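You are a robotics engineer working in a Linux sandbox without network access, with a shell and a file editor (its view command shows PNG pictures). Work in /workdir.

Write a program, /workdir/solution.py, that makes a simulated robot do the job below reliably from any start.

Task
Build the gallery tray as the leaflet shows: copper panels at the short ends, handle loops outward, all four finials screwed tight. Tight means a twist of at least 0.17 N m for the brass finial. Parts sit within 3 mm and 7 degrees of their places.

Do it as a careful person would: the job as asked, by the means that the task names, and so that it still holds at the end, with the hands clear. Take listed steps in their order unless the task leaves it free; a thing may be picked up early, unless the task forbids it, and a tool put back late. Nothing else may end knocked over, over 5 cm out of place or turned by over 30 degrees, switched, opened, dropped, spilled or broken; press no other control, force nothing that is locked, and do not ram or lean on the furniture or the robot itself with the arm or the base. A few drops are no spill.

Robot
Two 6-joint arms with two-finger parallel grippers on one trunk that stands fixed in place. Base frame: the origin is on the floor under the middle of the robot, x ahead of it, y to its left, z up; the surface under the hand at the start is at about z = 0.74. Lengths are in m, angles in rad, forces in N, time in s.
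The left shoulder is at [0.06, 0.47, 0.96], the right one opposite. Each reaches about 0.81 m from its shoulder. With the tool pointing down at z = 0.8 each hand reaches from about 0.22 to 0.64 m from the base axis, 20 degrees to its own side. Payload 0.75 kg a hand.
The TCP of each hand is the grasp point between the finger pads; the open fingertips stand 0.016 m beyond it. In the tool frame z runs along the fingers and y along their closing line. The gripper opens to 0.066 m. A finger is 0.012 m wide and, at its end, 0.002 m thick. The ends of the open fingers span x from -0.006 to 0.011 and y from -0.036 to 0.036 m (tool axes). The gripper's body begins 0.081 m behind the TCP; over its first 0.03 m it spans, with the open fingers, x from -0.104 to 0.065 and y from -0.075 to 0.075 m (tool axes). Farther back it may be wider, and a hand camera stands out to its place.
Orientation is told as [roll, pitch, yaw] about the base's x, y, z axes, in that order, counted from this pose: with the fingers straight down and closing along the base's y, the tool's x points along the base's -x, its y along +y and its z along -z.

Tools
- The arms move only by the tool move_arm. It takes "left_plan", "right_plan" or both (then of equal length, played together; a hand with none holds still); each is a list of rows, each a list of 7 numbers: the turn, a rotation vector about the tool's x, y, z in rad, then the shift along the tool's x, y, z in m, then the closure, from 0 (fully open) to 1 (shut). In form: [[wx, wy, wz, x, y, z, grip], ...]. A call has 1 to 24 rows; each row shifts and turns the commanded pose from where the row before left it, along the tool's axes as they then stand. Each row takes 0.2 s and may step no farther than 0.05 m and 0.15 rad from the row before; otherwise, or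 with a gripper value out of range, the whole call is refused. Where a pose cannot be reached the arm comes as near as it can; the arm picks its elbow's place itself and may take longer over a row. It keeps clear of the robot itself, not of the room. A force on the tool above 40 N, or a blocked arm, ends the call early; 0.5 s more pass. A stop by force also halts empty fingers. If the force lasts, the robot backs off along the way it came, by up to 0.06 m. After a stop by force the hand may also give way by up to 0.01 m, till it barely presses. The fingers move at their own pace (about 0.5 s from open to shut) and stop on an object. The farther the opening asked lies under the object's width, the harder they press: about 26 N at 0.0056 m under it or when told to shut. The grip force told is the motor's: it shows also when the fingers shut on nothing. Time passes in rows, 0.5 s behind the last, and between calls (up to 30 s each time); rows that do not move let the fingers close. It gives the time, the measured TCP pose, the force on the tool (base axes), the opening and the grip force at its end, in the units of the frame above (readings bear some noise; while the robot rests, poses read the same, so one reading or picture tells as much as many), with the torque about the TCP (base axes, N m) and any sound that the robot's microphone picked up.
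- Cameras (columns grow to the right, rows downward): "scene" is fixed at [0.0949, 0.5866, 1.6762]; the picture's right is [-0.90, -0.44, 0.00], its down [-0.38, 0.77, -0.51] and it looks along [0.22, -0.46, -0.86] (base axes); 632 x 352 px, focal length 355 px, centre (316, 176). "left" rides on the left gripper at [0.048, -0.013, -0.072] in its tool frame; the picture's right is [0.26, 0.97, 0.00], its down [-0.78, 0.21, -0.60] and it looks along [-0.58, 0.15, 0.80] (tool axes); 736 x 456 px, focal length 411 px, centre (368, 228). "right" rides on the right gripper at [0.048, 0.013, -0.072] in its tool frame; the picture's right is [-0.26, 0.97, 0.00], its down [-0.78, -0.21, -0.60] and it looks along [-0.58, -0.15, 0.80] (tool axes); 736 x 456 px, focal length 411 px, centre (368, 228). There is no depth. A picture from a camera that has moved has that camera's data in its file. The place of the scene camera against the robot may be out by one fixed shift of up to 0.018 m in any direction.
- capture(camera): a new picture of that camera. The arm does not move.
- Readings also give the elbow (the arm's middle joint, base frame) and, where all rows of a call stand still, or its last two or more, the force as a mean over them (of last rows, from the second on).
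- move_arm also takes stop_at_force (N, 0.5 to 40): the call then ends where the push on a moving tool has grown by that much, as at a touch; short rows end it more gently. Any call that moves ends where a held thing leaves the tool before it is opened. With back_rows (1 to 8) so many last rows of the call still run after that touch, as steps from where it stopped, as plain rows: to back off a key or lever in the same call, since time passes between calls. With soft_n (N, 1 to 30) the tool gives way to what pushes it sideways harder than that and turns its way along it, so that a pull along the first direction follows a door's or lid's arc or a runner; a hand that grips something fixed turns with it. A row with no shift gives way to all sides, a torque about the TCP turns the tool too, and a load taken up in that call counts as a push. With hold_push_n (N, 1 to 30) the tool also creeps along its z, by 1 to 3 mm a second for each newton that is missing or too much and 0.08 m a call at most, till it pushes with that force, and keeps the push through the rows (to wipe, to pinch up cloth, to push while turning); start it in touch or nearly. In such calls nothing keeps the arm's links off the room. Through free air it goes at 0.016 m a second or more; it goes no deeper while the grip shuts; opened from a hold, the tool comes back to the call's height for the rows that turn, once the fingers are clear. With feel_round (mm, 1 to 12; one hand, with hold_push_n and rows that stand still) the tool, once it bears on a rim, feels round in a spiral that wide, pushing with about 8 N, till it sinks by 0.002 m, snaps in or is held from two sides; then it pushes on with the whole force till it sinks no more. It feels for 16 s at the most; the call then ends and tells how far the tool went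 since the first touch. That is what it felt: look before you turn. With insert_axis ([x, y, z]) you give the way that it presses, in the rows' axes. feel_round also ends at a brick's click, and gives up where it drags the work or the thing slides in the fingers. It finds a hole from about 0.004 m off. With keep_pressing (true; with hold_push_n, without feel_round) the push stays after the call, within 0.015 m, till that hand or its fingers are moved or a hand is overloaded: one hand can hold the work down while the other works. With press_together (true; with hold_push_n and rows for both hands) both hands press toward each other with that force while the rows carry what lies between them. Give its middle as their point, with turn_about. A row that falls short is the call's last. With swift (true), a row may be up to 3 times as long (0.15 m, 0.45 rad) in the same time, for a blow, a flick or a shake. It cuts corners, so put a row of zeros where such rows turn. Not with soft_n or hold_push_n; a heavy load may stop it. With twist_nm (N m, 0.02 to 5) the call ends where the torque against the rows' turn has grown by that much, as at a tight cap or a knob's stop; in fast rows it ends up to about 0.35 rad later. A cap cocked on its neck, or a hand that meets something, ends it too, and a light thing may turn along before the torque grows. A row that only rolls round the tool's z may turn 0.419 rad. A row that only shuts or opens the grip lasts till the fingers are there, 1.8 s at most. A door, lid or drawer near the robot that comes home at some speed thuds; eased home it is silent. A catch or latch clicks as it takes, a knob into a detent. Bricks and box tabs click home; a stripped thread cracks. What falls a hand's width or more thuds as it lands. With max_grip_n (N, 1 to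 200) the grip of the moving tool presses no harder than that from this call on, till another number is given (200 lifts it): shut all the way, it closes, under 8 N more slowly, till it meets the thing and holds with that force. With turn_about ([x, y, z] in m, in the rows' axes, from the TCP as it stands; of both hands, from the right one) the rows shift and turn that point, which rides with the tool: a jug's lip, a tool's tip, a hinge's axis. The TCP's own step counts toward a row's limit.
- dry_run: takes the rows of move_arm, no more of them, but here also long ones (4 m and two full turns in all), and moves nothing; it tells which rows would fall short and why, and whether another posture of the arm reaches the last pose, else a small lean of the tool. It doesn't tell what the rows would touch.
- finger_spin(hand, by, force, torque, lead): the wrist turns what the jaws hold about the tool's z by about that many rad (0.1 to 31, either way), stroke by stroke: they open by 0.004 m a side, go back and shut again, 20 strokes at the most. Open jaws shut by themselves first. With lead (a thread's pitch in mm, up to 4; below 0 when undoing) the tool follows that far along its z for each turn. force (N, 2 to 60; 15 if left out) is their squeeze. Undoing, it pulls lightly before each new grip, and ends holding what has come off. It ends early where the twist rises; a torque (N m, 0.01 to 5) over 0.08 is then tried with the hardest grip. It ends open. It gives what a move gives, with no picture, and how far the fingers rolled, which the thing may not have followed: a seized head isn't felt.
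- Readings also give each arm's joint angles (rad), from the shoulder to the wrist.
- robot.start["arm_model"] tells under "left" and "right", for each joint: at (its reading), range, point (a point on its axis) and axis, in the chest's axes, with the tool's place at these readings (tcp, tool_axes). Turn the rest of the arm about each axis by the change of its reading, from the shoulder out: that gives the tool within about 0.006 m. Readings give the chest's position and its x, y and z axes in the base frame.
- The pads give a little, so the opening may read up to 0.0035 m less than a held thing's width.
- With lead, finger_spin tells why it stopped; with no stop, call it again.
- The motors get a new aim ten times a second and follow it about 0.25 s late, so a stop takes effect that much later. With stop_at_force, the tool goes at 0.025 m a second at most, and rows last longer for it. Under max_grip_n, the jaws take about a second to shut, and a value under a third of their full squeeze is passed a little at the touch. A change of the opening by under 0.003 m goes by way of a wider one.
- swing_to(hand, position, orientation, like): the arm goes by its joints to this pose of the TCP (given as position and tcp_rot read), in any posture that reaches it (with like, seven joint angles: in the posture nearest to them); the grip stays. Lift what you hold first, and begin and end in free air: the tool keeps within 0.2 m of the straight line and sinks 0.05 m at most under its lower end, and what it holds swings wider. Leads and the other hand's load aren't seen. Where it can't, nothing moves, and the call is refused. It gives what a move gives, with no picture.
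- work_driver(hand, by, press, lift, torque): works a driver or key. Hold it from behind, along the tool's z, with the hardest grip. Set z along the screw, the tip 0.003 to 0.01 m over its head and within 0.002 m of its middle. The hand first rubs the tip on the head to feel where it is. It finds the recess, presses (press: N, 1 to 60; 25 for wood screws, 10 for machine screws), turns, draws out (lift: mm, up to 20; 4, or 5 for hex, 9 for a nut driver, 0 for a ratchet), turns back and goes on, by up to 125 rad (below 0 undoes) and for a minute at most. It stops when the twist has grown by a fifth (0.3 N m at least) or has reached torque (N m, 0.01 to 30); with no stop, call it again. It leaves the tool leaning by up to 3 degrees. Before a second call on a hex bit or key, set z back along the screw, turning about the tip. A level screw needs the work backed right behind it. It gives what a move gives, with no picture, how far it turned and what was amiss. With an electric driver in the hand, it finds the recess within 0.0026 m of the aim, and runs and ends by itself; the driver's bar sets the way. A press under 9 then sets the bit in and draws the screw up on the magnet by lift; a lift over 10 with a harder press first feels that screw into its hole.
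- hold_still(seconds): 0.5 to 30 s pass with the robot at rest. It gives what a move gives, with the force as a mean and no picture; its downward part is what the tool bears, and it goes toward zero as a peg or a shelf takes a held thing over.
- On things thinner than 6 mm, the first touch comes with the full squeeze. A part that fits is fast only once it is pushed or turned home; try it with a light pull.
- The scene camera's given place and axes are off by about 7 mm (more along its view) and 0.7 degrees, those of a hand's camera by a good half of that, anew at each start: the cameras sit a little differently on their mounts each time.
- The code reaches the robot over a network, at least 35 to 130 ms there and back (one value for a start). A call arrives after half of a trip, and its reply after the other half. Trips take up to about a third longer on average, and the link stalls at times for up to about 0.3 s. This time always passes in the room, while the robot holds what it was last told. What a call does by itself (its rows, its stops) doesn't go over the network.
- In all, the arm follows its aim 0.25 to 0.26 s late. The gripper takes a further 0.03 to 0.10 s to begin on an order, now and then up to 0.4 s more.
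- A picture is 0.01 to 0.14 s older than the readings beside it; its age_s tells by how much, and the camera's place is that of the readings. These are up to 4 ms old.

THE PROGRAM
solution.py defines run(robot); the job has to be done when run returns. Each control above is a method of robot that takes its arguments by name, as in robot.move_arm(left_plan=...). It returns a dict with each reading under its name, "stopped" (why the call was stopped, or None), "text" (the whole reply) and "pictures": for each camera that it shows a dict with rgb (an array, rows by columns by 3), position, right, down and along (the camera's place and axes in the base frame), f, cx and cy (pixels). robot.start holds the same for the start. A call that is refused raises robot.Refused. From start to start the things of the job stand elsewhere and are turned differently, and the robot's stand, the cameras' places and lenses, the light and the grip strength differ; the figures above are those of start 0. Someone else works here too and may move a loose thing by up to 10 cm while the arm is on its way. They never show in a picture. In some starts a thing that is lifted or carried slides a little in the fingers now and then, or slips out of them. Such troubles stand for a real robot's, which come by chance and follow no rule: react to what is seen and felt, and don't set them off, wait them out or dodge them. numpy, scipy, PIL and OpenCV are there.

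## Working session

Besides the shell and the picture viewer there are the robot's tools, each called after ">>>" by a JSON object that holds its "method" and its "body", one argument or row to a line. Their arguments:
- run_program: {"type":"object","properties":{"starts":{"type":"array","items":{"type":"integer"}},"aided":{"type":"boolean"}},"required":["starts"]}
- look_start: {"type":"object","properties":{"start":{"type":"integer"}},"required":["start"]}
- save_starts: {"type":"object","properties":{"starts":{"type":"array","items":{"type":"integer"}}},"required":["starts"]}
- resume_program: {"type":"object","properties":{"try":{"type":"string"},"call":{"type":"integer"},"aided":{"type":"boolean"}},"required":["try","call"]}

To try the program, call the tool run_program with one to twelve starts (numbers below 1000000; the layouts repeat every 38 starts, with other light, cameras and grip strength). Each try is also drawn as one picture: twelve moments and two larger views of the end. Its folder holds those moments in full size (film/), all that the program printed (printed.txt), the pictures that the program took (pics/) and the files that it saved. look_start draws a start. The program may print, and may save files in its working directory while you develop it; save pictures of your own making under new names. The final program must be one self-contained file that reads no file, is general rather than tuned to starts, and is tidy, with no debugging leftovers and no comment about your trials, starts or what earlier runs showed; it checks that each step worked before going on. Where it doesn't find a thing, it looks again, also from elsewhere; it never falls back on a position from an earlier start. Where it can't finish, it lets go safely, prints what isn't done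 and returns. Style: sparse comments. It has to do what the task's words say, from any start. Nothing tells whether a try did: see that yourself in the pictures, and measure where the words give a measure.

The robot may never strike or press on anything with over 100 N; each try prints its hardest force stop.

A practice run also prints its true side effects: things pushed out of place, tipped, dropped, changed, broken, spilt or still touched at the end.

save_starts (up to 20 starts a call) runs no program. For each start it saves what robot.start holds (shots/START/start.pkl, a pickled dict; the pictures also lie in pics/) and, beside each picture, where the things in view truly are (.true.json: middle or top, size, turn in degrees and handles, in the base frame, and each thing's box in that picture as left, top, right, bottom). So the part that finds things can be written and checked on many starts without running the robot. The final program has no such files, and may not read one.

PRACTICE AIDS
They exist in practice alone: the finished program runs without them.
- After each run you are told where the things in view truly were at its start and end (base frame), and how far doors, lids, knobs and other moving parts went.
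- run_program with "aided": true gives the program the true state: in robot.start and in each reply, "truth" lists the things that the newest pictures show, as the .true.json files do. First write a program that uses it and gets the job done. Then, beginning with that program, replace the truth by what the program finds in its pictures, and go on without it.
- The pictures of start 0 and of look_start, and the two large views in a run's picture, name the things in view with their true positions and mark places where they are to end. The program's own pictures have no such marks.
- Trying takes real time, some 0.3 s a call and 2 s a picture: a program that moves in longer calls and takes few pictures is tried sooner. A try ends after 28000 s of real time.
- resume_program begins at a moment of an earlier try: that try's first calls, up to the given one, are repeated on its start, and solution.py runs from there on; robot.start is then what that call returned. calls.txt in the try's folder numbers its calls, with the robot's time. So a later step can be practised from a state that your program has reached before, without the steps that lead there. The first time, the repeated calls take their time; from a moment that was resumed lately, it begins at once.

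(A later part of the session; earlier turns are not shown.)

```bash
cd /workdir; cat src/30_vision.py src/40_calib.py
```

```text
# ---------------------------------------------------------------- pictures

RANDOM = np.random.default_rng(0)


def camera_pose(data):
    U, _, V = np.linalg.svd(np.c_[data["right"], data["down"], data["along"]])
    return pose(U @ V, data["position"])


def in_boxes(points, boxes):
    """The points in the frame of each box, and the boxes' half sizes."""
    poses, halves = (np.array(column) for column in zip(*boxes))
    return (points - poses[:, None, :3, 3]) @ poses[:, :3, :3], halves[:, None]


class View:
    """What an arm's camera has before it at the joint readings q."""

    def __init__(self, arm, q):
        self.arm, self.q, self.gap = arm, q, arm.gap
        self.f, self.centre, self.size = arm.lens
        self.place()

    def place(self):
        self.tcp = self.arm.true_pose(self.q)
        self.camera = self.tcp @ self.arm.eye
        self.to_camera = inv(self.camera)

    def project(self, P):
        return P[..., :2] / np.maximum(P[..., 2:], 0.005) * self.f + self.centre

    def pixels(self, points):
        return self.project(apply(self.to_camera, points))

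    def at(self, image, uv):
        u, v = (np.clip(uv[..., i] + 0.5, 0, self.size[i] - 1).astype(int) for i in (0, 1))
        return image[v, u]

    def rays(self, uv):
        return np.c_[(uv - self.centre) / self.f, np.ones(len(uv))] @ self.camera[:3, :3].T

    @cached_property
    def clear(self):
        """Where the fingers leave the view free."""
        mask = np.pad(np.ones(self.size[::-1] - 2, np.uint8), 1)
        for side, piece in itertools.product((1, -1), FINGER):
            uv = self.pixels(apply(self.tcp, (piece + Y * self.gap / 2) * [1, side, 1]))
            cv2.fillConvexPoly(mask, cv2.convexHull(uv.astype(np.int32)), 0)
        return cv2.erode(mask, np.ones((7, 7), np.uint8)) > 0

    def shows(self, points):
        return self.at(self.clear, self.pixels(points))

    def covered(self, boxes):
        mask = np.zeros(self.size[::-1], np.uint8)
        for T, half in boxes:
            cv2.fillConvexPoly(mask, cv2.convexHull(self.pixels(apply(T, CUBE * half)).astype(np.int32)), 1)
        return cv2.dilate(mask, np.ones((5, 5), np.uint8)) > 0

    def hidden(self, points, boxes):
        if not boxes:
            return np.zeros(len(points), bool)
        local, half = in_boxes(np.vstack([points, self.camera[:3, 3]]), boxes)
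        ray = local[:, -1:] - local[:, :-1] + 1e-9
        ray /= norm(ray, axis=2, keepdims=True)
        middle, span = -local[:, :-1] / ray, (half - 0.0003) / np.abs(ray)
        enter, leave = (middle - span).max(2), (middle + span).min(2)
        return ((enter > 0) & (enter < leave)).any(0)


class Picture(View):
    def __init__(self, data, arm):
        super().__init__(arm, arm.q)
        self.rgb = np.asarray(data["rgb"])

    @property
    @lru_cache(3)
    def soft(self):
        return cv2.GaussianBlur(self.rgb.astype(np.float32), (0, 0), 0.7)

    @property
    @lru_cache(4)
    def colours(self):
        light = np.log(self.soft + 6)
        red, blue = (light[..., i] - light[..., 1] for i in (0, 2))
        grey = (np.abs(red) < 0.13) & (np.abs(blue + 0.06) < 0.19)
        glare = self.soft[..., :2].min(2) > 235
        copper = (blue < -0.25) & (red + 0.3 * blue > 0.12)
        return {"steel": grey & (self.soft[..., 1] > 45),
                "paper": grey & (self.soft[..., 1] > 120),
                "wood": (red > 0.06) & (red + 1.2 * blue > 0) & (blue > -0.3),
                "brass": (blue < -0.4) & (red > -0.2) & ~copper | glare,
                "copper": copper,
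                "white": cv2.erode(self.rgb.min(2), np.ones((5, 5), np.uint8)) > 150}

    def patches(self, colour):
        """Where a colour shows, less the wide grey areas and the tray's inlay, which pass for steel."""
        mask = self.colours[colour]
        if colour != "steel":
            return cv2.morphologyEx(mask.astype(np.uint8), cv2.MORPH_CLOSE, np.ones((5, 5))) > 0
        light = self.soft[..., 1]
        solid = cv2.morphologyEx(light, cv2.MORPH_OPEN, np.ones((6, 6)))
        grey = cv2.dilate((mask | (light < 50)).astype(np.uint8), np.ones((5, 5)))
        return mask & (solid > np.maximum(0.6 * light, 1.3 * cv2.morphologyEx(light * grey, cv2.MORPH_OPEN, np.ones((61, 61)))))

    @property
    @lru_cache(3)
    def thin_edges(self):
        """Strength and doubled direction of each colour step, as a complex number."""
        gx, gy = (cv2.Sobel(self.soft, -1, i, 1 - i) for i in (1, 0))
        doubled = ((gx + 1j * gy) ** 2).sum(2)
        thin = cv2.Canny(gx.astype(np.int16), gy.astype(np.int16), 14, 24, L2gradient=True) > 0
        return (doubled / (np.abs(doubled) + 50 ** 2) * (thin & self.clear)).astype(np.complex64)

    @lru_cache(4)
    def field(self, blur):
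        both = cv2.GaussianBlur(np.dstack([self.thin_edges.real, self.thin_edges.imag]), (0, 0), blur) * blur * 2.5
        return both / np.maximum(1, np.hypot(both[..., :1], both[..., 1:])) ** 0.7

    def from_above(self, image, frame, half, cell):
        """The image laid on the frame's xy plane; rows run along y and columns along x."""
        K = np.array([[self.f, 0, self.centre[0]], [0, self.f, self.centre[1]], [0, 0, 1]])
        cells = np.array([[cell, 0, -half[0]], [0, cell, -half[1]], [0, 0, 1]])
        H = K @ (self.to_camera @ frame)[:3, [0, 1, 3]] @ cells
        w, h = (int(round(2 * v / cell)) + 1 for v in half)
        out = cv2.warpPerspective(image, H, (w, h), flags=cv2.INTER_LINEAR | cv2.WARP_INVERSE_MAP)
        out[H[2, 0] * np.arange(w) + H[2, 1] * np.arange(h)[:, None] + H[2, 2] < 0.02] = 0
        return out


# ---------------------------------------------------------------- fitting shapes to pictures

def facing(pic, T, edges, boxes=()):
    """The edge samples that the camera could see on a shape at T, with rods moved out to their outlines."""
    view = apply(inv(T), pic.camera[:3, 3]) - edges[:, :3]
    aside = np.cross(edges[:, 3:6], view)
    edges = np.c_[edges[:, :3] + aside / norm(aside, axis=1)[:, None] * edges[:, 12:13], edges[:, 3:]]
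    edges = edges[np.maximum(*[(edges[:, i:i + 3] * view).sum(1) for i in (6, 9)]) > 0.12 * norm(view, axis=1)]
    return edges[~pic.hidden(apply(T, edges[:, :3]), boxes)]


def nearest_edge(pic, uv, normal, radius, lines):
    """Signed pixels from each sample to the nearest bright line or colour step across it."""
    offsets = np.arange(-radius - 3, radius + 4)
    across = uv[:, None] + normal[:, None] * offsets[:, None]
    along = (normal[:, ::-1] * [1, -1])[:, None]
    P = sum(cv2.remap(pic.soft, (across + k * along).astype(np.float32), None, cv2.INTER_LINEAR,
                      borderMode=cv2.BORDER_REPLICATE) for k in (-1, 0, 1)) / 3
    grey, lines = P.min(2), lines[:, None] > 0
    s = np.where(lines, grey[:, 2:-2] - (grey[:, :-4] + grey[:, 4:]) / 2, norm(P[:, 3:-1] - P[:, 1:-3], axis=2))
    strong = np.where(lines, grey[:, 3:-3] - np.maximum(grey[:, :-6], grey[:, 6:]) > 12,
                      s[:, 1:-1] > np.maximum(9, 0.25 * s.max(1, keepdims=True)))
    peak = strong & (s[:, 1:-1] >= s[:, :-2]) & (s[:, 1:-1] > s[:, 2:])
    d = offsets[3:-3] + (s[:, 2:] - s[:, :-2]) / 2 / np.maximum(2 * s[:, 1:-1] - s[:, 2:] - s[:, :-2], 1e-6)
    d = np.where(peak, d, 1e3)
    return d[np.arange(len(d)), np.abs(d).argmin(1)]


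def edge_misses(pic, T, edges, radius, frame):
    """Pixel misses of the samples in view, and their rates under a twist of the shape about the frame."""
    C, F = pic.to_camera @ T, pic.to_camera @ frame
    edges = edges[pic.shows(apply(T, edges[:, :3]))]
    if not len(edges):
        return np.zeros(0), np.zeros((0, 6))
    P = apply(C, edges[:, :3])
    uv = pic.project(P)
    along = pic.project(P + 1e-4 * edges[:, 3:6] @ C[:3, :3].T) - uv
    normal = along[:, ::-1] * [1, -1] / (norm(along, axis=1)[:, None] + 1e-12)
    rate = np.c_[normal, -(normal * P[:, :2]).sum(1) / P[:, 2]] * pic.f / P[:, 2:] @ F[:3, :3]
    d = nearest_edge(pic, uv, normal, int(np.ceil(radius)), edges[:, 13])
    return d, np.c_[np.cross(apply(inv(F), P), rate), rate]


class Fit:
    """Least squares fit of each picture's edges from the pose T on; the spread bounds the twist about the frame."""

    def __init__(self, edges, T, frame, spread, radii=(3, 2, 1.5, 1.5), x=np.zeros(6)):
        rest = inv(frame) @ T
        for radius in radii:
            now = frame @ twist(x)
            d, J = map(np.concatenate, zip(*[edge_misses(pic, now @ rest, edges[pic], radius, now) for pic in edges]))
            w = np.clip(1 - (d / radius) ** 2, 0, 1) ** 2
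            self.information = J.T @ (J * w[:, None]) + np.diag(1 / spread ** 2)
            x = untwist(twist(x) @ twist(np.linalg.solve(self.information, J.T @ (w * d) - x / spread ** 2)))
        self.x, self.pose = x, frame @ twist(x) @ rest
        self.doubt = np.sqrt(np.diag(inv(self.information)))
        self.count = int((np.abs(d) < 0.8).sum())
        self.match = self.count / (len(d) + 3)
        self.surplus = self.count - len(d) / 3
        self.seen = len(d) / max(1, sum(map(len, edges.values())))


def edge_scores(pic, poses, edges, blur):
    """How well the picture's edges bear out each of many poses."""
    C = (pic.to_camera @ poses).astype(np.float32)
    edges = edges.astype(np.float32)
    turn = C[:, :3, :3].transpose(0, 2, 1)
    P, along = edges[:, :3] @ turn + C[:, None, :3, 3], edges[:, 3:6] @ turn
    eye = -(C[:, None, :3, 3] @ C[:, :3, :3])[:, 0]
    front = np.maximum(*[eye @ n.T - (n * edges[:, :3]).sum(1) for n in (edges[:, 6:9], edges[:, 9:12])])
    front = front > 0.11 * norm(eye, axis=1)[:, None]
    du, dv = (along[..., i] * P[..., 2] - P[..., i] * along[..., 2] for i in (0, 1))
    uv = pic.project(P)
    found = pic.at(pic.field(blur), uv)
    agree = (found[..., 0] * (dv * dv - du * du) - 2 * found[..., 1] * du * dv) / (du * du + dv * dv + 1e-12)
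    return (np.where(pic.at(pic.clear, uv), agree, 0.25) * front).sum(1) / (front.sum(1) + 1)


def mark_pixels(pic, poses, marks):
    C = (pic.to_camera @ poses).astype(np.float32)
    return pic.project(marks.astype(np.float32) @ C[:, :3, :3].transpose(0, 2, 1) + C[:, None, :3, 3])


def colour_scores(pic, poses, shape, marks):
    """The share of the marks in view that show the shape's colour, for each of many poses."""
    uv = mark_pixels(pic, poses, marks)
    clear = pic.at(pic.clear, uv)
    return (pic.at(pic.colours[shape.colour], uv) & clear).sum(1) / (clear.sum(1) + 0.7)


def search(pic, T, edges, frame, spread, blurs=(3, 3, 1.5, 1.5), count=300):
    """The twist about the frame that lays the edges best, by a narrowing random search."""
    edges, best = edges[RANDOM.permutation(len(edges))[:160]], np.zeros((1, 6))
    for i, blur in enumerate(blurs):
        x = np.vstack([best, best[np.arange(count) % len(best)] + RANDOM.normal(size=(count, 6)) * spread * 0.42 ** i])
        scores = edge_scores(pic, frame @ twists(x) @ (inv(frame) @ T), edges, blur) - 0.004 * ((x / spread) ** 2).sum(1)
        best = x[np.argsort(-scores)[:5]]
    return best[0]


def refit(pic, T, edges, frame, spread):
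    """A fit from T itself, unless a search round it finds a clearly better one."""
    edges = edges[pic.shows(apply(T, edges[:, :3]))]
    near = Fit({pic: edges}, T, frame, spread)
    if len(edges) < 15:
        return near
    far = Fit({pic: edges}, T, frame, spread, x=search(pic, T, edges, frame, spread))
    return far if far.count > 1.08 * near.count + 2 else near


def level_frame(shape, T):
    """An upright frame in the middle of a part, with x along its length."""
    axis = T[:3, np.argmax(shape.half * norm(T[:2, :3], axis=0))]
    return flat(*apply(T, shape.middle), np.arctan2(axis[1], axis[0]))


def locate(pic, shape, T, boxes, play=0.004, lengthwise=1):
    """Fits a resting part near T; None where the picture shows too little of it."""
    frame, boxes = level_frame(shape, T), list(boxes)
    turn = 1e-5 if shape is FINIAL and T[2, 2] > 0.9 else min(0.4, play / shape.half.max())
    spread = np.array([1e-5, 1e-5, turn, play * lengthwise, play, 1e-6])
    edges = facing(pic, T, shape.edges, boxes + shape.solid(T))
    if len(edges) < 15:
        return None
    starts = T, frame @ twist(search(pic, T, edges, frame, spread)) @ inv(frame) @ T
    spread[5] = 0.0005
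    near, far = (Fit({pic: facing(pic, S, shape.edges, boxes + shape.solid(S))}, S, level_frame(shape, S), spread)
                 for S in starts)
    fit = far if far.count > 1.04 * near.count + 2 else near
    marks = shape.marks_at(T)
    marks = marks[~pic.hidden(apply(fit.pose, marks), boxes)]
    fit.colour = colour_scores(pic, fit.pose[None], shape, marks)[0]
    return fit if fit.count > 20 else None


def blobs(pic, shape, mask, level):
    """The pixels of the mask, each with a weight that is 0 where its patch is too small or large for the shape."""
    mask = cv2.morphologyEx((mask & pic.clear).astype(np.uint8), cv2.MORPH_OPEN, np.ones((2, 2)))
    _, labels, stats, _ = cv2.connectedComponentsWithStats(mask)
    v, u = np.nonzero(mask)
    area, rays = stats[labels[v, u], 4], pic.rays(np.c_[u, v])
    depth = (level - pic.camera[2, 3]) / np.minimum(rays[:, 2], -1e-3)
    return rays, (area > 12) * (area * (depth / pic.f) ** 2 < 8 * shape.half.max() ** 2) * (depth < 0.5) / np.sqrt(area)


def colour_guesses(pic, shape, mask, poses):
    """Spins the poses at random and slides each till one of its marks is on a pixel of the mask."""
    rays, weight = blobs(pic, shape, mask, poses[:, 2, 3].mean())
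    if not weight.any():
        return poses[:0]
    rays = rays[RANDOM.choice(len(rays), len(poses), p=weight / weight.sum())]
    poses = twists(RANDOM.uniform(0, 2 * PI, (len(poses), 1)) * np.eye(6)[2]) @ poses
    chances = shape.coloured(poses) * RANDOM.random((len(poses), len(shape.marks)))
    marks = (poses[:, :3, :3] @ shape.marks[chances.argmax(1), :, None])[..., 0] + poses[:, :3, 3]
    poses[:, :3, 3] += pic.camera[:3, 3] + rays * (marks[:, 2:] - pic.camera[2, 3]) / rays[:, 2:] - marks
    return poses


def detect(pic, shape, mask, rest, boxes, allowed):
    """All parts of a shape that rest, as in the pose rest, where allowed(middles) lets them."""
    poses = np.tile(rest, (4000 if shape.half.max() < 0.03 else 30000, 1, 1))
    poses = colour_guesses(pic, shape, mask, poses)
    poses = poses[allowed(poses[:, :3] @ np.r_[shape.middle, 1])]
    scores = colour_scores(pic, poses, shape, shape.marks_at(rest))
    order = np.argsort(-scores)[:min(1500, (scores > 0.6).sum())]
    scores = scores[order] + edge_scores(pic, poses[order], RANDOM.permutation(shape.sharp_edges)[:120], 3)
    poses, found = poses[order][np.argsort(-scores)][:(scores > 0.9).sum()], []
    for _ in range(12):
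        if not len(poses):
            break
        fit = locate(pic, shape, poses[0], boxes, 0.003, 1 + shape.half.max() / 0.04)
        middles = poses[:, :3] @ np.r_[shape.middle, 1]
        keep = norm(middles - middles[0], axis=1) > 0.008
        if fit and fit.match > 0.5 and fit.colour > 0.6 and not any(overlap(shape, fit.pose, other.pose) for other in found):
            found.append(fit)
            keep &= (np.abs(apply(inv(fit.pose), middles) - shape.middle) > 1.5 * shape.half + 0.008).any(1)
        poses = poses[keep]
    return found


def overlap(shape, A, B):
    return (np.abs(apply(inv(A) @ B, shape.middle) - shape.middle) < 1.2 * shape.half + 0.008).all()


def find_tumbled(shape, rests, leaning, hints, boxes):
    """The best fit to several pictures of a part that lies as in one of the rests, or leans from there; or None.

    The hints tell for each picture where it shows the part's colour.
    """
    edges, centre = RANDOM.permutation(shape.sharp_edges)[:120], shift(*shape.middle)
    levers = np.hypot(np.roll(shape.half, 1), np.roll(shape.half, 2))
    spread = np.r_[np.minimum(1 / levers, 45), np.maximum(shape.half / 0.03, 1)] * MM
    poses = RANDOM.choice(rests, 10000)
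    if leaning:
        poses = twists(RANDOM.normal(size=(len(poses), 6)) * 0.45) @ poses
        lowest = (poses[:, 2:3, :3] @ shape.corners.T).min(2)
        poses[:, :3, 3] = Z * (TABLE + RANDOM.exponential(0.02, lowest.shape) - lowest)
    else:
        spread *= np.maximum(0.01, np.r_[rests[0][2, :3] ** 2, 1 - rests[0][2, :3] ** 2])

    def colour(poses, blur):
        shown = shape.coloured(poses)
        found = sum(pic.at(cv2.GaussianBlur(hint, (0, 0), blur), mark_pixels(pic, poses, shape.marks))
                    for pic, hint in hints.items())
        return (found * shown).sum(1) / shown.sum(1) / len(hints)

    def score(poses, blur):
        return colour(poses, blur / 2) + sum(edge_scores(pic, poses, edges, blur) for pic in hints) / len(hints)

    poses = np.concatenate([colour_guesses(pic, shape, hint > 0.9, poses) for pic, hint in hints.items()])
    if not len(poses):
        return None
    poses = poses[np.argsort(0.2 * RANDOM.random(len(poses)) - colour(poses, 1.5))[:4000]]
    scores = score(poses, 3)
    for keep, step in (120, 4), (80, 3), (60, 3), (40, 2), (30, 2), (20, 1.5), (12, 1), (12, 0.6):
        steps = RANDOM.normal(size=(2000 // keep, 6)) * spread * np.linspace(0, step, 2000 // keep)[:, None]
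        tries = poses[np.argsort(-scores)[:keep], None] @ (centre @ twists(steps) @ inv(centre))
        scores = score(tries.reshape(-1, 4, 4), 3 if keep > 40 else 1.5).reshape(keep, -1)
        poses, scores = tries[np.arange(keep), scores.argmax(1)], scores.max(1)
    fits = [Fit({pic: facing(pic, T, shape.edges, boxes + shape.solid(T)) for pic in hints}, T, T @ centre, 3 * spread)
            for T in poses if shape.heights(T)[0] > TABLE - 0.005]
    for fit in fits:
        fit.worth = fit.surplus * colour(fit.pose[None], 0.7)[0] * (1 if leaning else 1.3)
    return max(fits, key=lambda fit: fit.worth, default=None)


def without_mean(image, weight):
    blurred, share = (cv2.GaussianBlur(v, (0, 0), 12) for v in (image * weight, weight))
    return (image - blurred / (share + 1e-3)) * weight


@cache
def flower_pattern():
    """The openings in a panel's face, in cells of 0.4 mm."""
    x, z = np.meshgrid(np.arange(-165, 166) * 0.4, np.arange(-70, 71) * 0.4)
    w = x % 25 - 12.5 + 1j * z
    w = np.abs(w) * np.exp(1j * (np.angle(w) % (PI / 4) - PI / 8))
    petals = ((np.hypot((w.real - 7.9) / 3.9, w.imag / 2.1) < 1) & (np.abs(x) < 50)).astype(np.float32)
    return without_mean(cv2.GaussianBlur(petals, (0, 0), 1), np.ones_like(petals))


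def match_flowers(pic, T, turn):
    """Slides and turns a panel in its own plane till its flowers match: the score, the pose, and a point in view."""
    side = np.sign(apply(inv(T), pic.camera[:3, 3])[1])
    face, half, cell = T @ pose(rot_x(-PI / 2), (0, 0.0015 * side, 0.0195)), np.array([0.066, 0.028]), 0.0004
    light = pic.from_above(np.log(pic.soft + 15), face, half, cell)
    clear = cv2.erode(pic.from_above(pic.clear.astype(np.float32), face, half, cell), np.ones((5, 5))) > 0.99
    if clear[35:105].sum() < 500:
        return 0, T, T[:3, 3]
    change = norm(light - np.median(light[35:105][clear[35:105]], 0), axis=2)
    seen = without_mean(change / (change + 0.25), clear.astype(np.float32))
    pivot, pattern, found = np.array([np.median(np.nonzero(clear)[1]), 70]), flower_pattern(), []
    about = face @ shift(*pivot * cell - half)
    for a in np.arange(-turn, turn + 0.001, 0.015):
        turned = cv2.warpAffine(pattern, cv2.getRotationMatrix2D(pivot, -a / DEG, 1), pattern.shape[::-1])
        _, score, _, where = cv2.minMaxLoc(cv2.matchTemplate(np.pad(seen, 28), turned, cv2.TM_CCORR))
        found.append((score * (1 - 0.5 * min(abs(a), 0.05)), flat(*np.subtract(where, 28) * cell, 0, a)))
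    score, step = max(found, key=lambda f: f[0])
    return score / norm(seen) / norm(pattern * clear), about @ step @ inv(about) @ T, about[:3, 3]


# ---------------------------------------------------------------- self-calibration on the tray's inlay

def tray_guesses(pic, count=3):
    grey = pic.rgb.min(2)
    ground = cv2.morphologyEx(grey, cv2.MORPH_OPEN, np.ones((7, 7), np.uint8))
    paper = cv2.dilate(ground, np.ones((25, 25), np.uint8)) > 150
    metal = cv2.blur((pic.colours["brass"] | pic.colours["copper"]).astype(np.float32), (15, 15)) > 0.3
    lines = ((grey.astype(int) - ground > 35) & (ground < 90) & ~paper & ~metal).astype(np.float32)
    cell, half, middle = 0.002, np.array([0.3, 0.4]), np.array([0.43, 0])
    seen = pic.from_above(cv2.blur(lines, (3, 3)), shift(*middle, TABLE + FLOOR), half, cell)
    seen = cv2.GaussianBlur(seen, (0, 0), 2) - 0.5 * cv2.GaussianBlur(seen, (0, 0), 8)
    found = []
    for yaw in np.arange(0, PI, 6 * DEG):
        stamp = np.zeros((125, 125), np.float32)
        at = np.round(apply(flat(0, 0, 0, yaw), TRAY.inlay[:, :3])[:, :2] / cell).astype(int) + 62
        stamp[at[:, 1], at[:, 0]] = 1 + (np.abs(TRAY.inlay[:, 3:5]).max(1) > 0.9999)
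        _, score, _, where = cv2.minMaxLoc(cv2.filter2D(seen, -1, stamp, borderType=cv2.BORDER_CONSTANT))
        found.append((score, flat(*(middle - half + np.array(where) * cell), TABLE + FLOOR, yaw)))
    return [T for _, T in sorted(found, key=lambda f: -f[0])[:count]]


def find_inlay(pic, guess=None):
    """A fit of the bare tray that is free in all six ways, or None. The wrist may be far from its readings."""
    def starts():
        if guess is not None:
            yield guess, (3,)
            yield guess, (16, 10, 6, 4)
        other = copy(pic)
        for error in sorted(grid(*[range(-140, 141, 70)] * 2, [0]), key=norm):
            other.q = pic.q + np.r_[0, 0, 0, error]
            other.place()
            for T in tray_guesses(other):
                yield pic.camera @ other.to_camera @ T, (16, 12, 9, 6, 4)

    best, free = None, np.array([0.2] * 3 + [0.05] * 3)
    for tries, (T, radii) in enumerate(starts()):
        T = Fit({pic: TRAY.border}, T, T, free, radii).pose
        fit = Fit({pic: TRAY.inlay}, T, T, free)
        if fit.count > (best.count if best else 230) and fit.match > 0.6:
            best = fit
        if best and best.match > 0.8 - 0.005 * tries:
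            break
    return best


class Calibration:
    """Joint offsets, feet and camera mounts of both arms, from views of the tray."""

    SPREAD = np.array([0.03, 0.012, 0.025, 0.06, 0.05, 0.07] + [0.007, 0.007, 1e-5] + [0.004] * 3
                      + [0.0045] * 3 + [0.005] * 3)
    NOISE = np.diag([0.0007] * 3 + [0.0002] * 3) ** 2

    def __init__(self, arms):
        self.arms, self.views = arms, []
        self.x = np.zeros(36)
        self.cost = 0.0

    def tray(self, x=None, place=-1):
        px, py, yaw = (self.x if x is None else x)[36:].reshape(-1, 3)[place]
        return flat(px, py, TABLE + FLOOR, yaw)

    def solve(self, views, x):
        prior = 1 / np.r_[self.SPREAD, self.SPREAD, np.full(len(x) - 36, 100.0)] ** 2
        for _ in range(4):
            H, g, cost = np.diag(prior), -prior * x, prior @ x ** 2
            for arm, q, T, weight, place in views:
                own = np.arange(18) + 18 * self.arms.index(arm)

                def miss(y):
                    arm.calibrate(y[own])
                    return untwist(inv(arm.true_pose(q) @ arm.eye @ T) @ self.tray(y, place))

                r, J = miss(x), np.zeros((6, len(x)))
                for i in [*own, *range(36 + 3 * place, 39 + 3 * place)]:
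                    J[:, i] = (miss(x + 1e-5 * (np.arange(len(x)) == i)) - r) / 1e-5
                H += J.T @ weight @ J
                g -= J.T @ weight @ r
                cost += r @ weight @ r
            step = np.linalg.solve(H, g)
            x, cost = x + step, cost - step @ g
            if np.abs(step).max() < 0.002:
                break
        return x, cost

    def add(self, pic):
        found = find_inlay(pic, self.tray() if self.views else None)
        if found is None:
            return False
        half_turn = flat(0, 0, 0, PI * (found.pose[1, 0] < 0))
        seen, count = found.pose @ half_turn, len(self.views)
        turn = np.kron(np.eye(2), half_turn[:3, :3])
        weight = inv(0.1 * turn @ inv(found.information) @ turn + self.NOISE)
        options = [self.x] * bool(self.views) + [np.r_[self.x, seen[:2, 3], yaw_of(seen)]]
        for x in options:  # the second option: the tray has been moved
            views = self.views + [(pic.arm, pic.q, pic.to_camera @ seen, weight, (len(x) - 39) // 3)]
            x, cost = self.solve(views, x)
            if cost < self.cost + 50:
                self.views, self.x, self.cost = views, x, cost
                break
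        for i, arm in enumerate(self.arms):
            arm.calibrate(self.x[18 * i:18 * i + 18])
        return len(self.views) > count


def view_pose(arm, target, distance, yaw, tilt, roll=0, row=170):
    """A tool pose whose camera sees the target between the open fingers, at that picture row."""
    T = tool((0, 0, 0), yaw, tilt, roll)
    ray = np.array([0, (row - 228) / 411, 1])
    T[:3, 3] = target - apply(T @ arm.eye, distance * ray / norm(ray))
    return T


def calibration_poses(arm, centre):
    """Views of the tray over a wide range of the wrist's joints."""
    heading = np.arctan2(*(centre - arm.shoulder)[1::-1])
    options = []
    for yaw, tilt, roll, distance in itertools.product(range(-160, 161, 20), range(-35, 36, 10), range(-30, 31, 15),
                                                       (0.23, 0.28)):
        T = view_pose(arm, centre, distance, heading + yaw * DEG, tilt * DEG, roll * DEG)
        if T[2, 3] > TABLE + 0.125 and T[0, 3] < centre[0] + 0.06 and arm.reaches(T, 0.01):
            options.append((arm.motors(T), tilt, T))
    wanted = [(0, 0.8, 0), (0.4, 1.5, 0.6), (-0.4, 1.0, 1.3), (0.3, 1.1, 2.2), (-0.3, 1.6, 0.3), (0.4, 0.9, -0.5),
              (-0.3, 1.4, -1.3), (0, 1.0, -2.2)]
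    return [min(options, key=lambda o: norm((o[0][3:] - w) * [1, 1, 1.5]) + 0.012 * max(0, -o[1]))[2] for w in wanted]
```

```bash
cd /workdir; cat src/45_scene.py src/50_plan.py src/60_job.py
```

```text
# ---------------------------------------------------------------- what stands where

def slot(x, y, z, yaw=0):
    return flat(x * MM, y * MM, z * MM, yaw * DEG)


# The places in the tray's frame, in the leaflet's order.
SLOTS = {POST: [slot(x, y, 0) for x, y in STUDS],
         BRASS: [slot(x, y, 0) for x in (-62.5, 62.5) for y in (-62.5, 62.5)],
         COPPER: [slot(x, 0, 0, 90) for x in (-125, 125)],
         RAIL: [slot(0, y, 40) for y in (-62.5, 62.5)],
         HANDLE: [slot(125 * s, 0, 40, -90 * s) for s in (1, -1)],
         FINIAL: [slot(x, y, 53) for x, y in STUDS if x]}
PANELS = BRASS, COPPER
IN_RACK = shift(z=TABLE + 0.012)
LYING = pose(rot_x(PI / 2), (0, 0, 0.0015))
RESTS = {POST: [shift(), pose(rot_y(PI / 2), (0, 0, 0.01))], BRASS: [shift(), LYING], COPPER: [shift(), LYING], RAIL: [shift()],
         HANDLE: [shift()], FINIAL: [shift(), pose(rot_y(PI / 2), (0, 0, 0.012))]}
PLATFORM = [box(300, 700, 0, 836, -120), box(100, 100, 0, 870, 65, 470), box(100, 100, 0, 870, 65, -470)]


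def leaflet_box(T, width=210):
    return T @ pose(rot_y(30 * DEG)) @ shift(0.1, 0, 0.15), np.array([100, width, 150]) * MM


def find_leaflet(pics, tray):
    """The middle of the leaflet's lower edge: behind it the pictures show paper, before it none."""
    cell, half, middle = 0.005, np.array([0.2, 0.55]), tray[:2, 3] + [0.3, 0]
    paper, seen = (sum(pic.from_above((pic.clear & (pic.colours["paper"] | all_)).astype(np.float32),
                                      shift(*middle, TABLE), half, cell) for pic in pics) for all_ in (False, True))
    share = (paper - 0.4 * seen) / (seen + 0.3)
    cells, found = grid(range(-260, 261, 5), range(-260, 261, 5), [0])[:, [1, 0, 2]], []
    for yaw in np.arange(-40, 41, 2) * DEG:
        x, y, _ = (cells @ rot_z(yaw)).T.reshape(3, 105, 105)
        stamp = (np.abs(x) < 0.025) * (np.abs(y) < 0.245) * np.where((x > 0) & (np.abs(y) < 0.21), 1.0, -1.0)
        _, score, _, where = cv2.minMaxLoc(cv2.filter2D(share, -1, stamp, borderType=cv2.BORDER_CONSTANT))
        found.append((score / np.abs(stamp).sum(), flat(*(middle - half + np.array(where) * cell), TABLE, yaw)))
    score, T = max(found, key=lambda f: f[0])
    return T if score > 0.17 else None


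def clearance(points, radii, boxes):
    """The smallest gap between some balls and some boxes, up to 3 cm."""
    if not boxes:
        return 0.03
    middle = (points.max(0) + points.min(0)) / 2
    local, half = in_boxes(middle[None], boxes)
    near = norm(np.maximum(np.abs(local) - half, 0), axis=2)[:, 0] < (norm(points - middle, axis=1) + radii).max() + 0.03
    if not near.any():
        return 0.03
    local, half = in_boxes(points, list(itertools.compress(boxes, near)))
    return min(0.03, (norm(np.maximum(np.abs(local) - half, 0), axis=2) - radii).min())


def support(pics, things):
    """How well all pictures agree that these things, each a shape and a pose, are there."""
    scores, weights = np.zeros(len(things)), np.full(len(things), 0.3)
    for pic, (i, (shape, T)) in itertools.product(pics, enumerate(things)):
        marks = shape.marks_at(T)
        seen = pic.shows(apply(T, marks)).mean() ** 2 * min(1, 0.3 / apart(pic.camera, T)) ** 2
        if seen > 0.1:
            colour = colour_scores(pic, T[None], shape, marks)[0]
            scores[i] += seen * colour * (colour + edge_scores(pic, T[None], shape.sharp_edges, 1.5)[0])
            weights[i] += seen
    return scores / weights


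class Part:
    def __init__(self, shape, T):
        self.shape, self.pose, self.slot, self.tight = shape, T, None, False

    @property
    def middle(self):
        return apply(self.pose, self.shape.middle)


class Scene:
    def __init__(self, tray):
        self.tray, self.parts, self.rack = tray, [], []
        self.footing, self.last_seen = apply(tray, TRAY.corners), tray[:3, 3]
        self.leaflet = leaflet_box(shift(tray[0, 3] + 0.18, 0, TABLE), 700)

    def boxes(self, *without):
        parts = [b for part in self.parts if part not in without for b in part.shape.solid(part.pose)]
        return [self.leaflet] + self.rack + parts + (TRAY not in without) * TRAY.solid(self.tray)

    def loose(self, shape):
        return [part for part in self.parts if part.shape is shape and part.slot is None]

    def missing(self, shape):
        return len(SLOTS[shape]) - sum(part.shape is shape for part in self.parts)

    def lose(self, part, point):
        self.parts.remove(part)
        self.last_seen = point

    def open_slots(self, shape):
        return [S for S in SLOTS[shape] if not any(part.slot is S for part in self.parts)]

    def over_tray(self, points):
        return (np.abs(apply(inv(self.tray), points)[..., :2]) < TRAY.half[:2]).all(-1)

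    def on_table(self, points):
        """Whether the points lie among the places where things have stood."""
        hull = cv2.convexHull((self.footing[:, :2] / MM).astype(np.float32))
        return all(cv2.pointPolygonTest(hull, (p[:2] / MM).tolist(), True) > -10 for p in points)

    def riders(self):
        return [part for part in self.parts if self.over_tray(part.middle)]

    def move_tray(self, T):
        for part in self.riders():
            part.pose = T @ inv(self.tray) @ part.pose
        self.tray = T

    def gather(self, pics, sightings):
        """Adds the missing parts from sightings (shape, fit), the best borne out first."""
        things = [(shape, fit.pose) for shape, fit in sightings]
        scores = support(pics, things) + [fit.match * fit.seen / 2 for _, fit in sightings]
        for score, (shape, T) in sorted(zip(scores, things), key=lambda rated: -rated[0]):
            inside = apply(T, np.vstack([shape.marks, shape.edges[::4, :3]]))
            if score > 0.7 and self.missing(shape) and clearance(inside, 0, self.boxes(TRAY)[len(self.rack) + 1:]) > 0.001:
                self.parts.append(Part(shape, T))
                self.footing = np.vstack([self.footing, apply(T, shape.corners)])
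                self.parts[-1].score = score  # DEV

    def sight(self, pic, shape, rest):
        def allowed(middles):
            return (self.over_tray(middles) == on_tray) & ~pic.hidden(middles, [self.leaflet])

        on_tray = abs(shape.heights(rest)[0] - TABLE - FLOOR - 0.001 * (shape is FINIAL)) < 0.0015
        return [(shape, fit) for fit in detect(pic, shape, self.hint(pic, shape) > 0.9, rest, self.boxes(), allowed)]

    def rests(self, shape):
        """For each side that a part can rest on, its poses on the table, the tray and the rack."""
        on_rack = [0.012 if shape in PANELS and T[2, 2] > 0.9 else 0.022 for T in RESTS[shape]]
        return [[shift(z=TABLE + z) @ T for z in (0, FLOOR, rack)] for T, rack in zip(RESTS[shape], on_rack)]

    def hint(self, pic, shape):
        """1 where the picture shows the shape's colour and nothing known explains it, 0.4 where it cannot tell."""
        known = [self.leaflet] + TRAY.solid(self.tray)[1:] * (shape.colour == "brass")
        alike, other = ([b for part in self.parts if (part.shape.colour == shape.colour) == same
                         for b in part.shape.solid(part.pose)] for same in (True, False))
        unsure = pic.covered(known + alike) | ~pic.clear
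        return np.where(pic.patches(shape.colour) & ~unsure, 1, 0.4 * (unsure | pic.covered(other))).astype(np.float32)

    def find_rack(self):
        panels = [part.pose for part in self.parts if part.shape in PANELS]
        if panels:
            T = panels[0]
            x, y, _ = apply(inv(T), [P[:3, 3] for P in panels]).T / MM
            self.rack = [(T @ B, half) for B, half in [box(36, np.ptp(y) / 2 + 20, -12, 10, x.mean(), y.mean())]]


# ---------------------------------------------------------------- planning

TRAVEL_HEIGHT = TABLE + 0.105
DETOUR = 3.0


@cache
def hand_balls(gap, side):
    """Balls that fill the hand, in the tool frame: centres and radii."""
    finger = [(x, 15.5, z, 12) for x in (-2, 12) for z in (-38, -52, -66)]
    for u, v in itertools.product(np.linspace(0, 1, 10) ** 1.3, np.linspace(0, 1, 5)):
        tip, root = np.array([8 - 9.5 * v, 1, 15.7, 1.1]), np.array([8 - 33 * v, 11.5 + 3 * v, -29 - 11 * v, 9.5])
        finger.append(tip + u * (root - tip))
    body = [(x, y, -87, 16) for x in (-26, -10, 6) for y in np.linspace(-62, 62, 7)]
    body += [(x, 0, -118, 27) for x in (-95, -65, -35)] + [(0, 0, z, 45) for z in (-140, -190)]
    body += [(53, -15 * side, -80, 12), (40, -15 * side, -100, 12)]
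    balls = np.vstack([(np.array(finger) + [0, gap / 2 / MM, 0, 0]) * [1, s, 1, 1] for s in (1, -1)] + [body]) * MM
    return balls[:, :3], balls[:, 3]


class Grip:
    """The ways to hold a shape across its y, with the fingertips at the height tip.

    On the way down to its seat it has to find a hole or groove at each of the heights entries; sway helps it to.
    """

    def __init__(self, width, spare, tip, offsets, tilts, entries, sway, yaws=(0,)):
        self.width, self.opening = width * MM, (width + 2 * spare) * MM
        self.entries, self.sway = np.array(entries) * MM, sway * MM
        self.balls = {side: [np.concatenate(column) for column in zip(hand_balls(self.opening, side),
                                                                      hand_balls(self.width, side))] for side in (1, -1)}
        self.poses, self.tilts, self.costs = [], [], []
        for x, yaw, tilt in itertools.product(offsets, yaws, tilts):
            c, s = np.cos(tilt * DEG), abs(np.sin(tilt * DEG))
            self.poses.append(tool(np.array([x, 0, tip + 5.25 * s + 4 * c]) * MM, yaw, tilt * DEG)
                              @ shift(-0.00325 * min(1, 3 * s), 0, -0.0125))
            self.tilts.append(tilt)
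            self.costs.append((tilt / 35) ** 2 + (x / 40) ** 2)


PANEL_GRIP = Grip(3, 9, 19, (-30, -15, 0, 15, 30), (-30, -20, -10, 0, 10, 20, 30, 38, 45), [40], 1.0)
GRIPS = {POST: Grip(20, 8, 20, [0], (-45, -30, -20, -10, 0, 10, 20, 30, 38, 45), [65, 38], 1.3),
         BRASS: PANEL_GRIP, COPPER: PANEL_GRIP,
         RAIL: Grip(22, 7, 1.5, range(-100, 101, 20), (-20, 0, 15, 30, 45), [25, 7.5], 1.3),
         HANDLE: Grip(24, 6, 4, (-15, 0, 15), (-20, -10, 0, 10, 20, 30, 40), [16, 9], 1.0, (0, PI)),
         FINIAL: Grip(23, 7, 3.5, [0], (-45, -30, -15, 0, 15, 30, 45, 55), [12], 1.0)}
TABLE_TOP = box(1000, 1000, 0, TABLE / MM - 3)


def hover(T, drop):
    """The pose over T at which a thing that hangs down by drop passes over everything."""
    return shift(z=max(0.02, TRAVEL_HEIGHT + drop - T[2, 3])) @ T


def pose_cost(arm, T, balls, boxes):
    """How awkward a pose of the hand is; infinite if it is out of reach or too close to something."""
    if not arm.reaches(T):
        return np.inf
    (centres, radii), q = balls, arm.motors(T)
    room = clearance(apply(T, centres), radii, boxes)
    own = clearance(apply(forward(arm.shoulder, q), centres), radii, PLATFORM)
    if min(room, own, clearance(apply(T, centres), radii - 0.01, PLATFORM), clearance(apply(T, centres), radii, [TABLE_TOP])) < 0.002:
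        return np.inf
    cramped = sum(max(0, 1 - gap / 0.01) ** 2 for gap in (room, own))
    strain = max(0, (arm.stretch(T) - 0.55) / 0.03) ** 2 + max(0, (q[1] - 1.14) / 0.04) ** 2
    return 3 * cramped + strain + 0.3 * q[3] ** 2 + (q[5] / 3) ** 4 + 0.05 / q[4] ** 2


def grip_costs(arms, shape, T, boxes, upright=False):
    """The cost of each arm, grip and like pose for a part at T."""
    grip = GRIPS[shape]
    costs = np.full((len(arms), len(grip.poses), len(shape.alike)), np.inf)
    low = shape.heights(T)[0]
    for (j, G), (k, S) in itertools.product(enumerate(grip.poses), enumerate(shape.alike)):
        H = T @ S @ G
        if H[2, 2] < -0.55 and abs(H[2, 1]) < 0.3 and not (upright and grip.tilts[j]):
            for i, arm in enumerate(arms):
                if arm.reaches(hover(H, H[2, 3] - low)):
                    costs[i, j, k] = grip.costs[j] / 2 + pose_cost(arm, H, grip.balls[arm.side], boxes)
    return costs


class Move:
    """The best way to carry a part, given the costs of taking it and of setting it down at the pose to."""

    def __init__(self, arms, part, take, give, to, slot=None):
        total = take.min(2) + give.min(2)
        i, j = np.unravel_index(total.argmin(), total.shape)
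        self.cost, self.arm, self.part, self.slot = total[i, j], arms[i], part, slot
        self.grasp, self.bound_for, self.slide = GRIPS[part.shape].poses[j], slot, None
        self.turn, self.to = part.shape.alike[take[i, j].argmin()], to @ part.shape.alike[give[i, j].argmin()]


def free_cost(arm, T, boxes):
    centres, radii = hand_balls(OPEN, arm.side)
    return pose_cost(arm, T, (centres, radii + 0.01), boxes) if arm.reaches(T, 0.005) else np.inf


def view_of(arms, point, boxes, distance=0.28, near=None, turns=(0, 30, -30, 60, -60, 90, -90)):
    """An arm and a pose, turned like near if given, from which its camera looks down on a point; or None."""
    options = []
    for arm, turn, tilt, farther in itertools.product(arms, turns, range(-20, 41, 10), (0, 0.06)):
        heading = np.arctan2(*(point - arm.shoulder)[1::-1]) if near is None else yaw_of(near) + PI
        T = view_pose(arm, point, distance + farther, heading + turn * DEG, tilt * DEG, row=130)
        if T[2, 3] > TRAVEL_HEIGHT + 0.02:
            options.append((abs(tilt) / 10 + abs(turn) / 40 + 20 * farther + free_cost(arm, T, boxes), arm, T))
    cost, arm, T = min(options, key=lambda o: o[0], default=(np.inf, None, None))
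    return (arm, T) if cost < np.inf else None


# ---------------------------------------------------------------- getting about and looking

def parked(arm):
    return tool((0.32, 0.48 * arm.side, 0.95))


class Workplace:
    def __init__(self, robot):
        self.robot = robot
        self.arms = [Arm(robot, "left"), Arm(robot, "right")]
        self.scene = None
        self.busy = None

    def rise(self, arm):
        """Straight up till the hand and its load are over everything, drawing in where the reach ends."""
        T = arm.true_pose(arm.goal)
        low = arm.part.shape.heights(T @ arm.hold)[0] if arm.part else T[2, 3] - 0.02
        if low < TRAVEL_HEIGHT - 0.005:
            top = hover(T, T[2, 3] - low)
            while arm.stretch(top) > REACH:
                top = shift(*0.01 * (arm.shoulder - top[:3, 3])[:2]) @ top
            arm.follow(arm.line(blend(T, top, 0.4), 0.01) + arm.line(top, 0.02, blend(T, top, 0.4)))
        if not arm.in_step:
            arm.get_in_step()

    def travel(self, arm, T):
        if self.busy not in (None, arm):
            self.travel(self.busy, parked(self.busy))
        self.busy = arm
        self.rise(arm)
        A = arm.true_pose(arm.goal)
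        centres, radii = hand_balls(OPEN, arm.side)
        if arm.part:
            load = apply(arm.hold, arm.part.shape.corners)
            centres, radii = np.vstack([centres, load]), np.r_[radii, np.zeros(len(load))]
        boxes = PLATFORM + (self.scene.boxes(arm.part) if self.scene else [])
        middle, ways = arm.true_pose((arm.motors(A) + arm.motors(T)) / 2), [arm.arc(A, T)]
        for inward, up in itertools.product((0, 0.15, 0.3), (0.03, 0.08)):
            via = shift(*inward * (arm.shoulder - middle[:3, 3])[:2], max(A[2, 3], T[2, 3]) - middle[2, 3] + up) @ middle
            if arm.reaches(via):
                ways.append(arm.arc(A, via) + arm.arc(via, T))
        arm.follow(max(ways, key=lambda way: min(0.015, *[clearance(apply(P, centres), radii, boxes) for P in way])
                       - 1e-4 * len(way)))

    def look_at(self, point, arms=None, **options):
        view = view_of(arms or self.arms, np.array(point), self.scene.boxes(), **options)
        if view:
            arm, T = view
            self.rise(arm)
            arm.spread(0 if arm.part else OPEN)
            self.travel(arm, T)
            return arm.look()

    def calibrate(self):
        for arm in self.arms:
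            arm.get_in_step(parked(arm))
        calibration, pics = Calibration(self.arms), []
        for arm in self.arms:
            for dx, dy in (0, 0), (0.04, -0.08), (0.04, 0.08), (-0.05, -0.08), (-0.05, 0.08), (0, -0.16), (0, 0.16):
                centre = calibration.tray()[:3, 3] if calibration.views else np.array([0.42, 0, TABLE])
                self.travel(arm, view_pose(arm, centre + [dx, dy, 0], 0.33, -arm.side * 70 * DEG, 20 * DEG, row=140))
                if calibration.add(arm.look()):
                    break
            else:
                raise Failed("the tray was not found")
            for T in calibration_poses(arm, calibration.tray()[:3, 3]):
                self.travel(arm, T)
                pics.append(arm.look())
                calibration.add(pics[-1])
        log('calibrated', len(calibration.views), calibration.cost, calibration.x[36:] * 1e3, calibration.x[:6] * 1e3, calibration.x[18:24] * 1e3)
        for pic in pics:
            pic.place()
        self.scene = Scene(calibration.tray())
        self.calx = calibration.x  # DEV
        return pics

    def sweep(self, points):
        """Pictures that together show the table round all these points."""
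        pics, square = [], grid((-55, 55), (-55, 55), [0])
        for point in points:
            if not any(norm(pic.camera[:3, 3] - point) < 0.36 and pic.shows(point + square).all()
                       for pic in pics):
                pic = self.look_at(point)
                if pic:
                    pics.append(pic)
                    yield pic

    def table_points(self):
        rows = [grid((-170, -50, 70, 190)[::1 - 2 * (i % 2)], [y], [10]) for i, y in enumerate(range(-480, 481, 120))]
        return np.vstack(rows) + self.scene.tray[:3, 3]

    def survey(self):
        pics = self.calibrate()
        scene = self.scene
        pics += filter(None, [self.look_at(scene.tray[:3, 3] + [0.22, y, 0], self.arms[1:], distance=0.4) for y in (0.1, -0.1)])
        leaflet = find_leaflet(pics, scene.tray)
        if leaflet is not None:
            scene.leaflet = leaflet_box(leaflet)
        close = list(self.sweep(p for p in self.table_points() if not scene.over_tray(p)))
        scene.gather(pics + close, [s for pic in close for shape in SLOTS
                                    for s in scene.sight(pic, shape, IN_RACK if shape in PANELS else shift(z=TABLE))])
        scene.find_rack()
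        log('leaflet', None if leaflet is None else (leaflet[:2, 3] * 1e3, yaw_of(leaflet) / DEG), len(close), {s.name: scene.missing(s) for s in SLOTS})
        pickle.dump(dict(tray=scene.tray, leaflet=scene.leaflet, rack=scene.rack, x=self.calx, parts=[(p.shape.name, p.pose, p.score) for p in scene.parts]), open('scene.pkl', 'wb'))  # DEV
```

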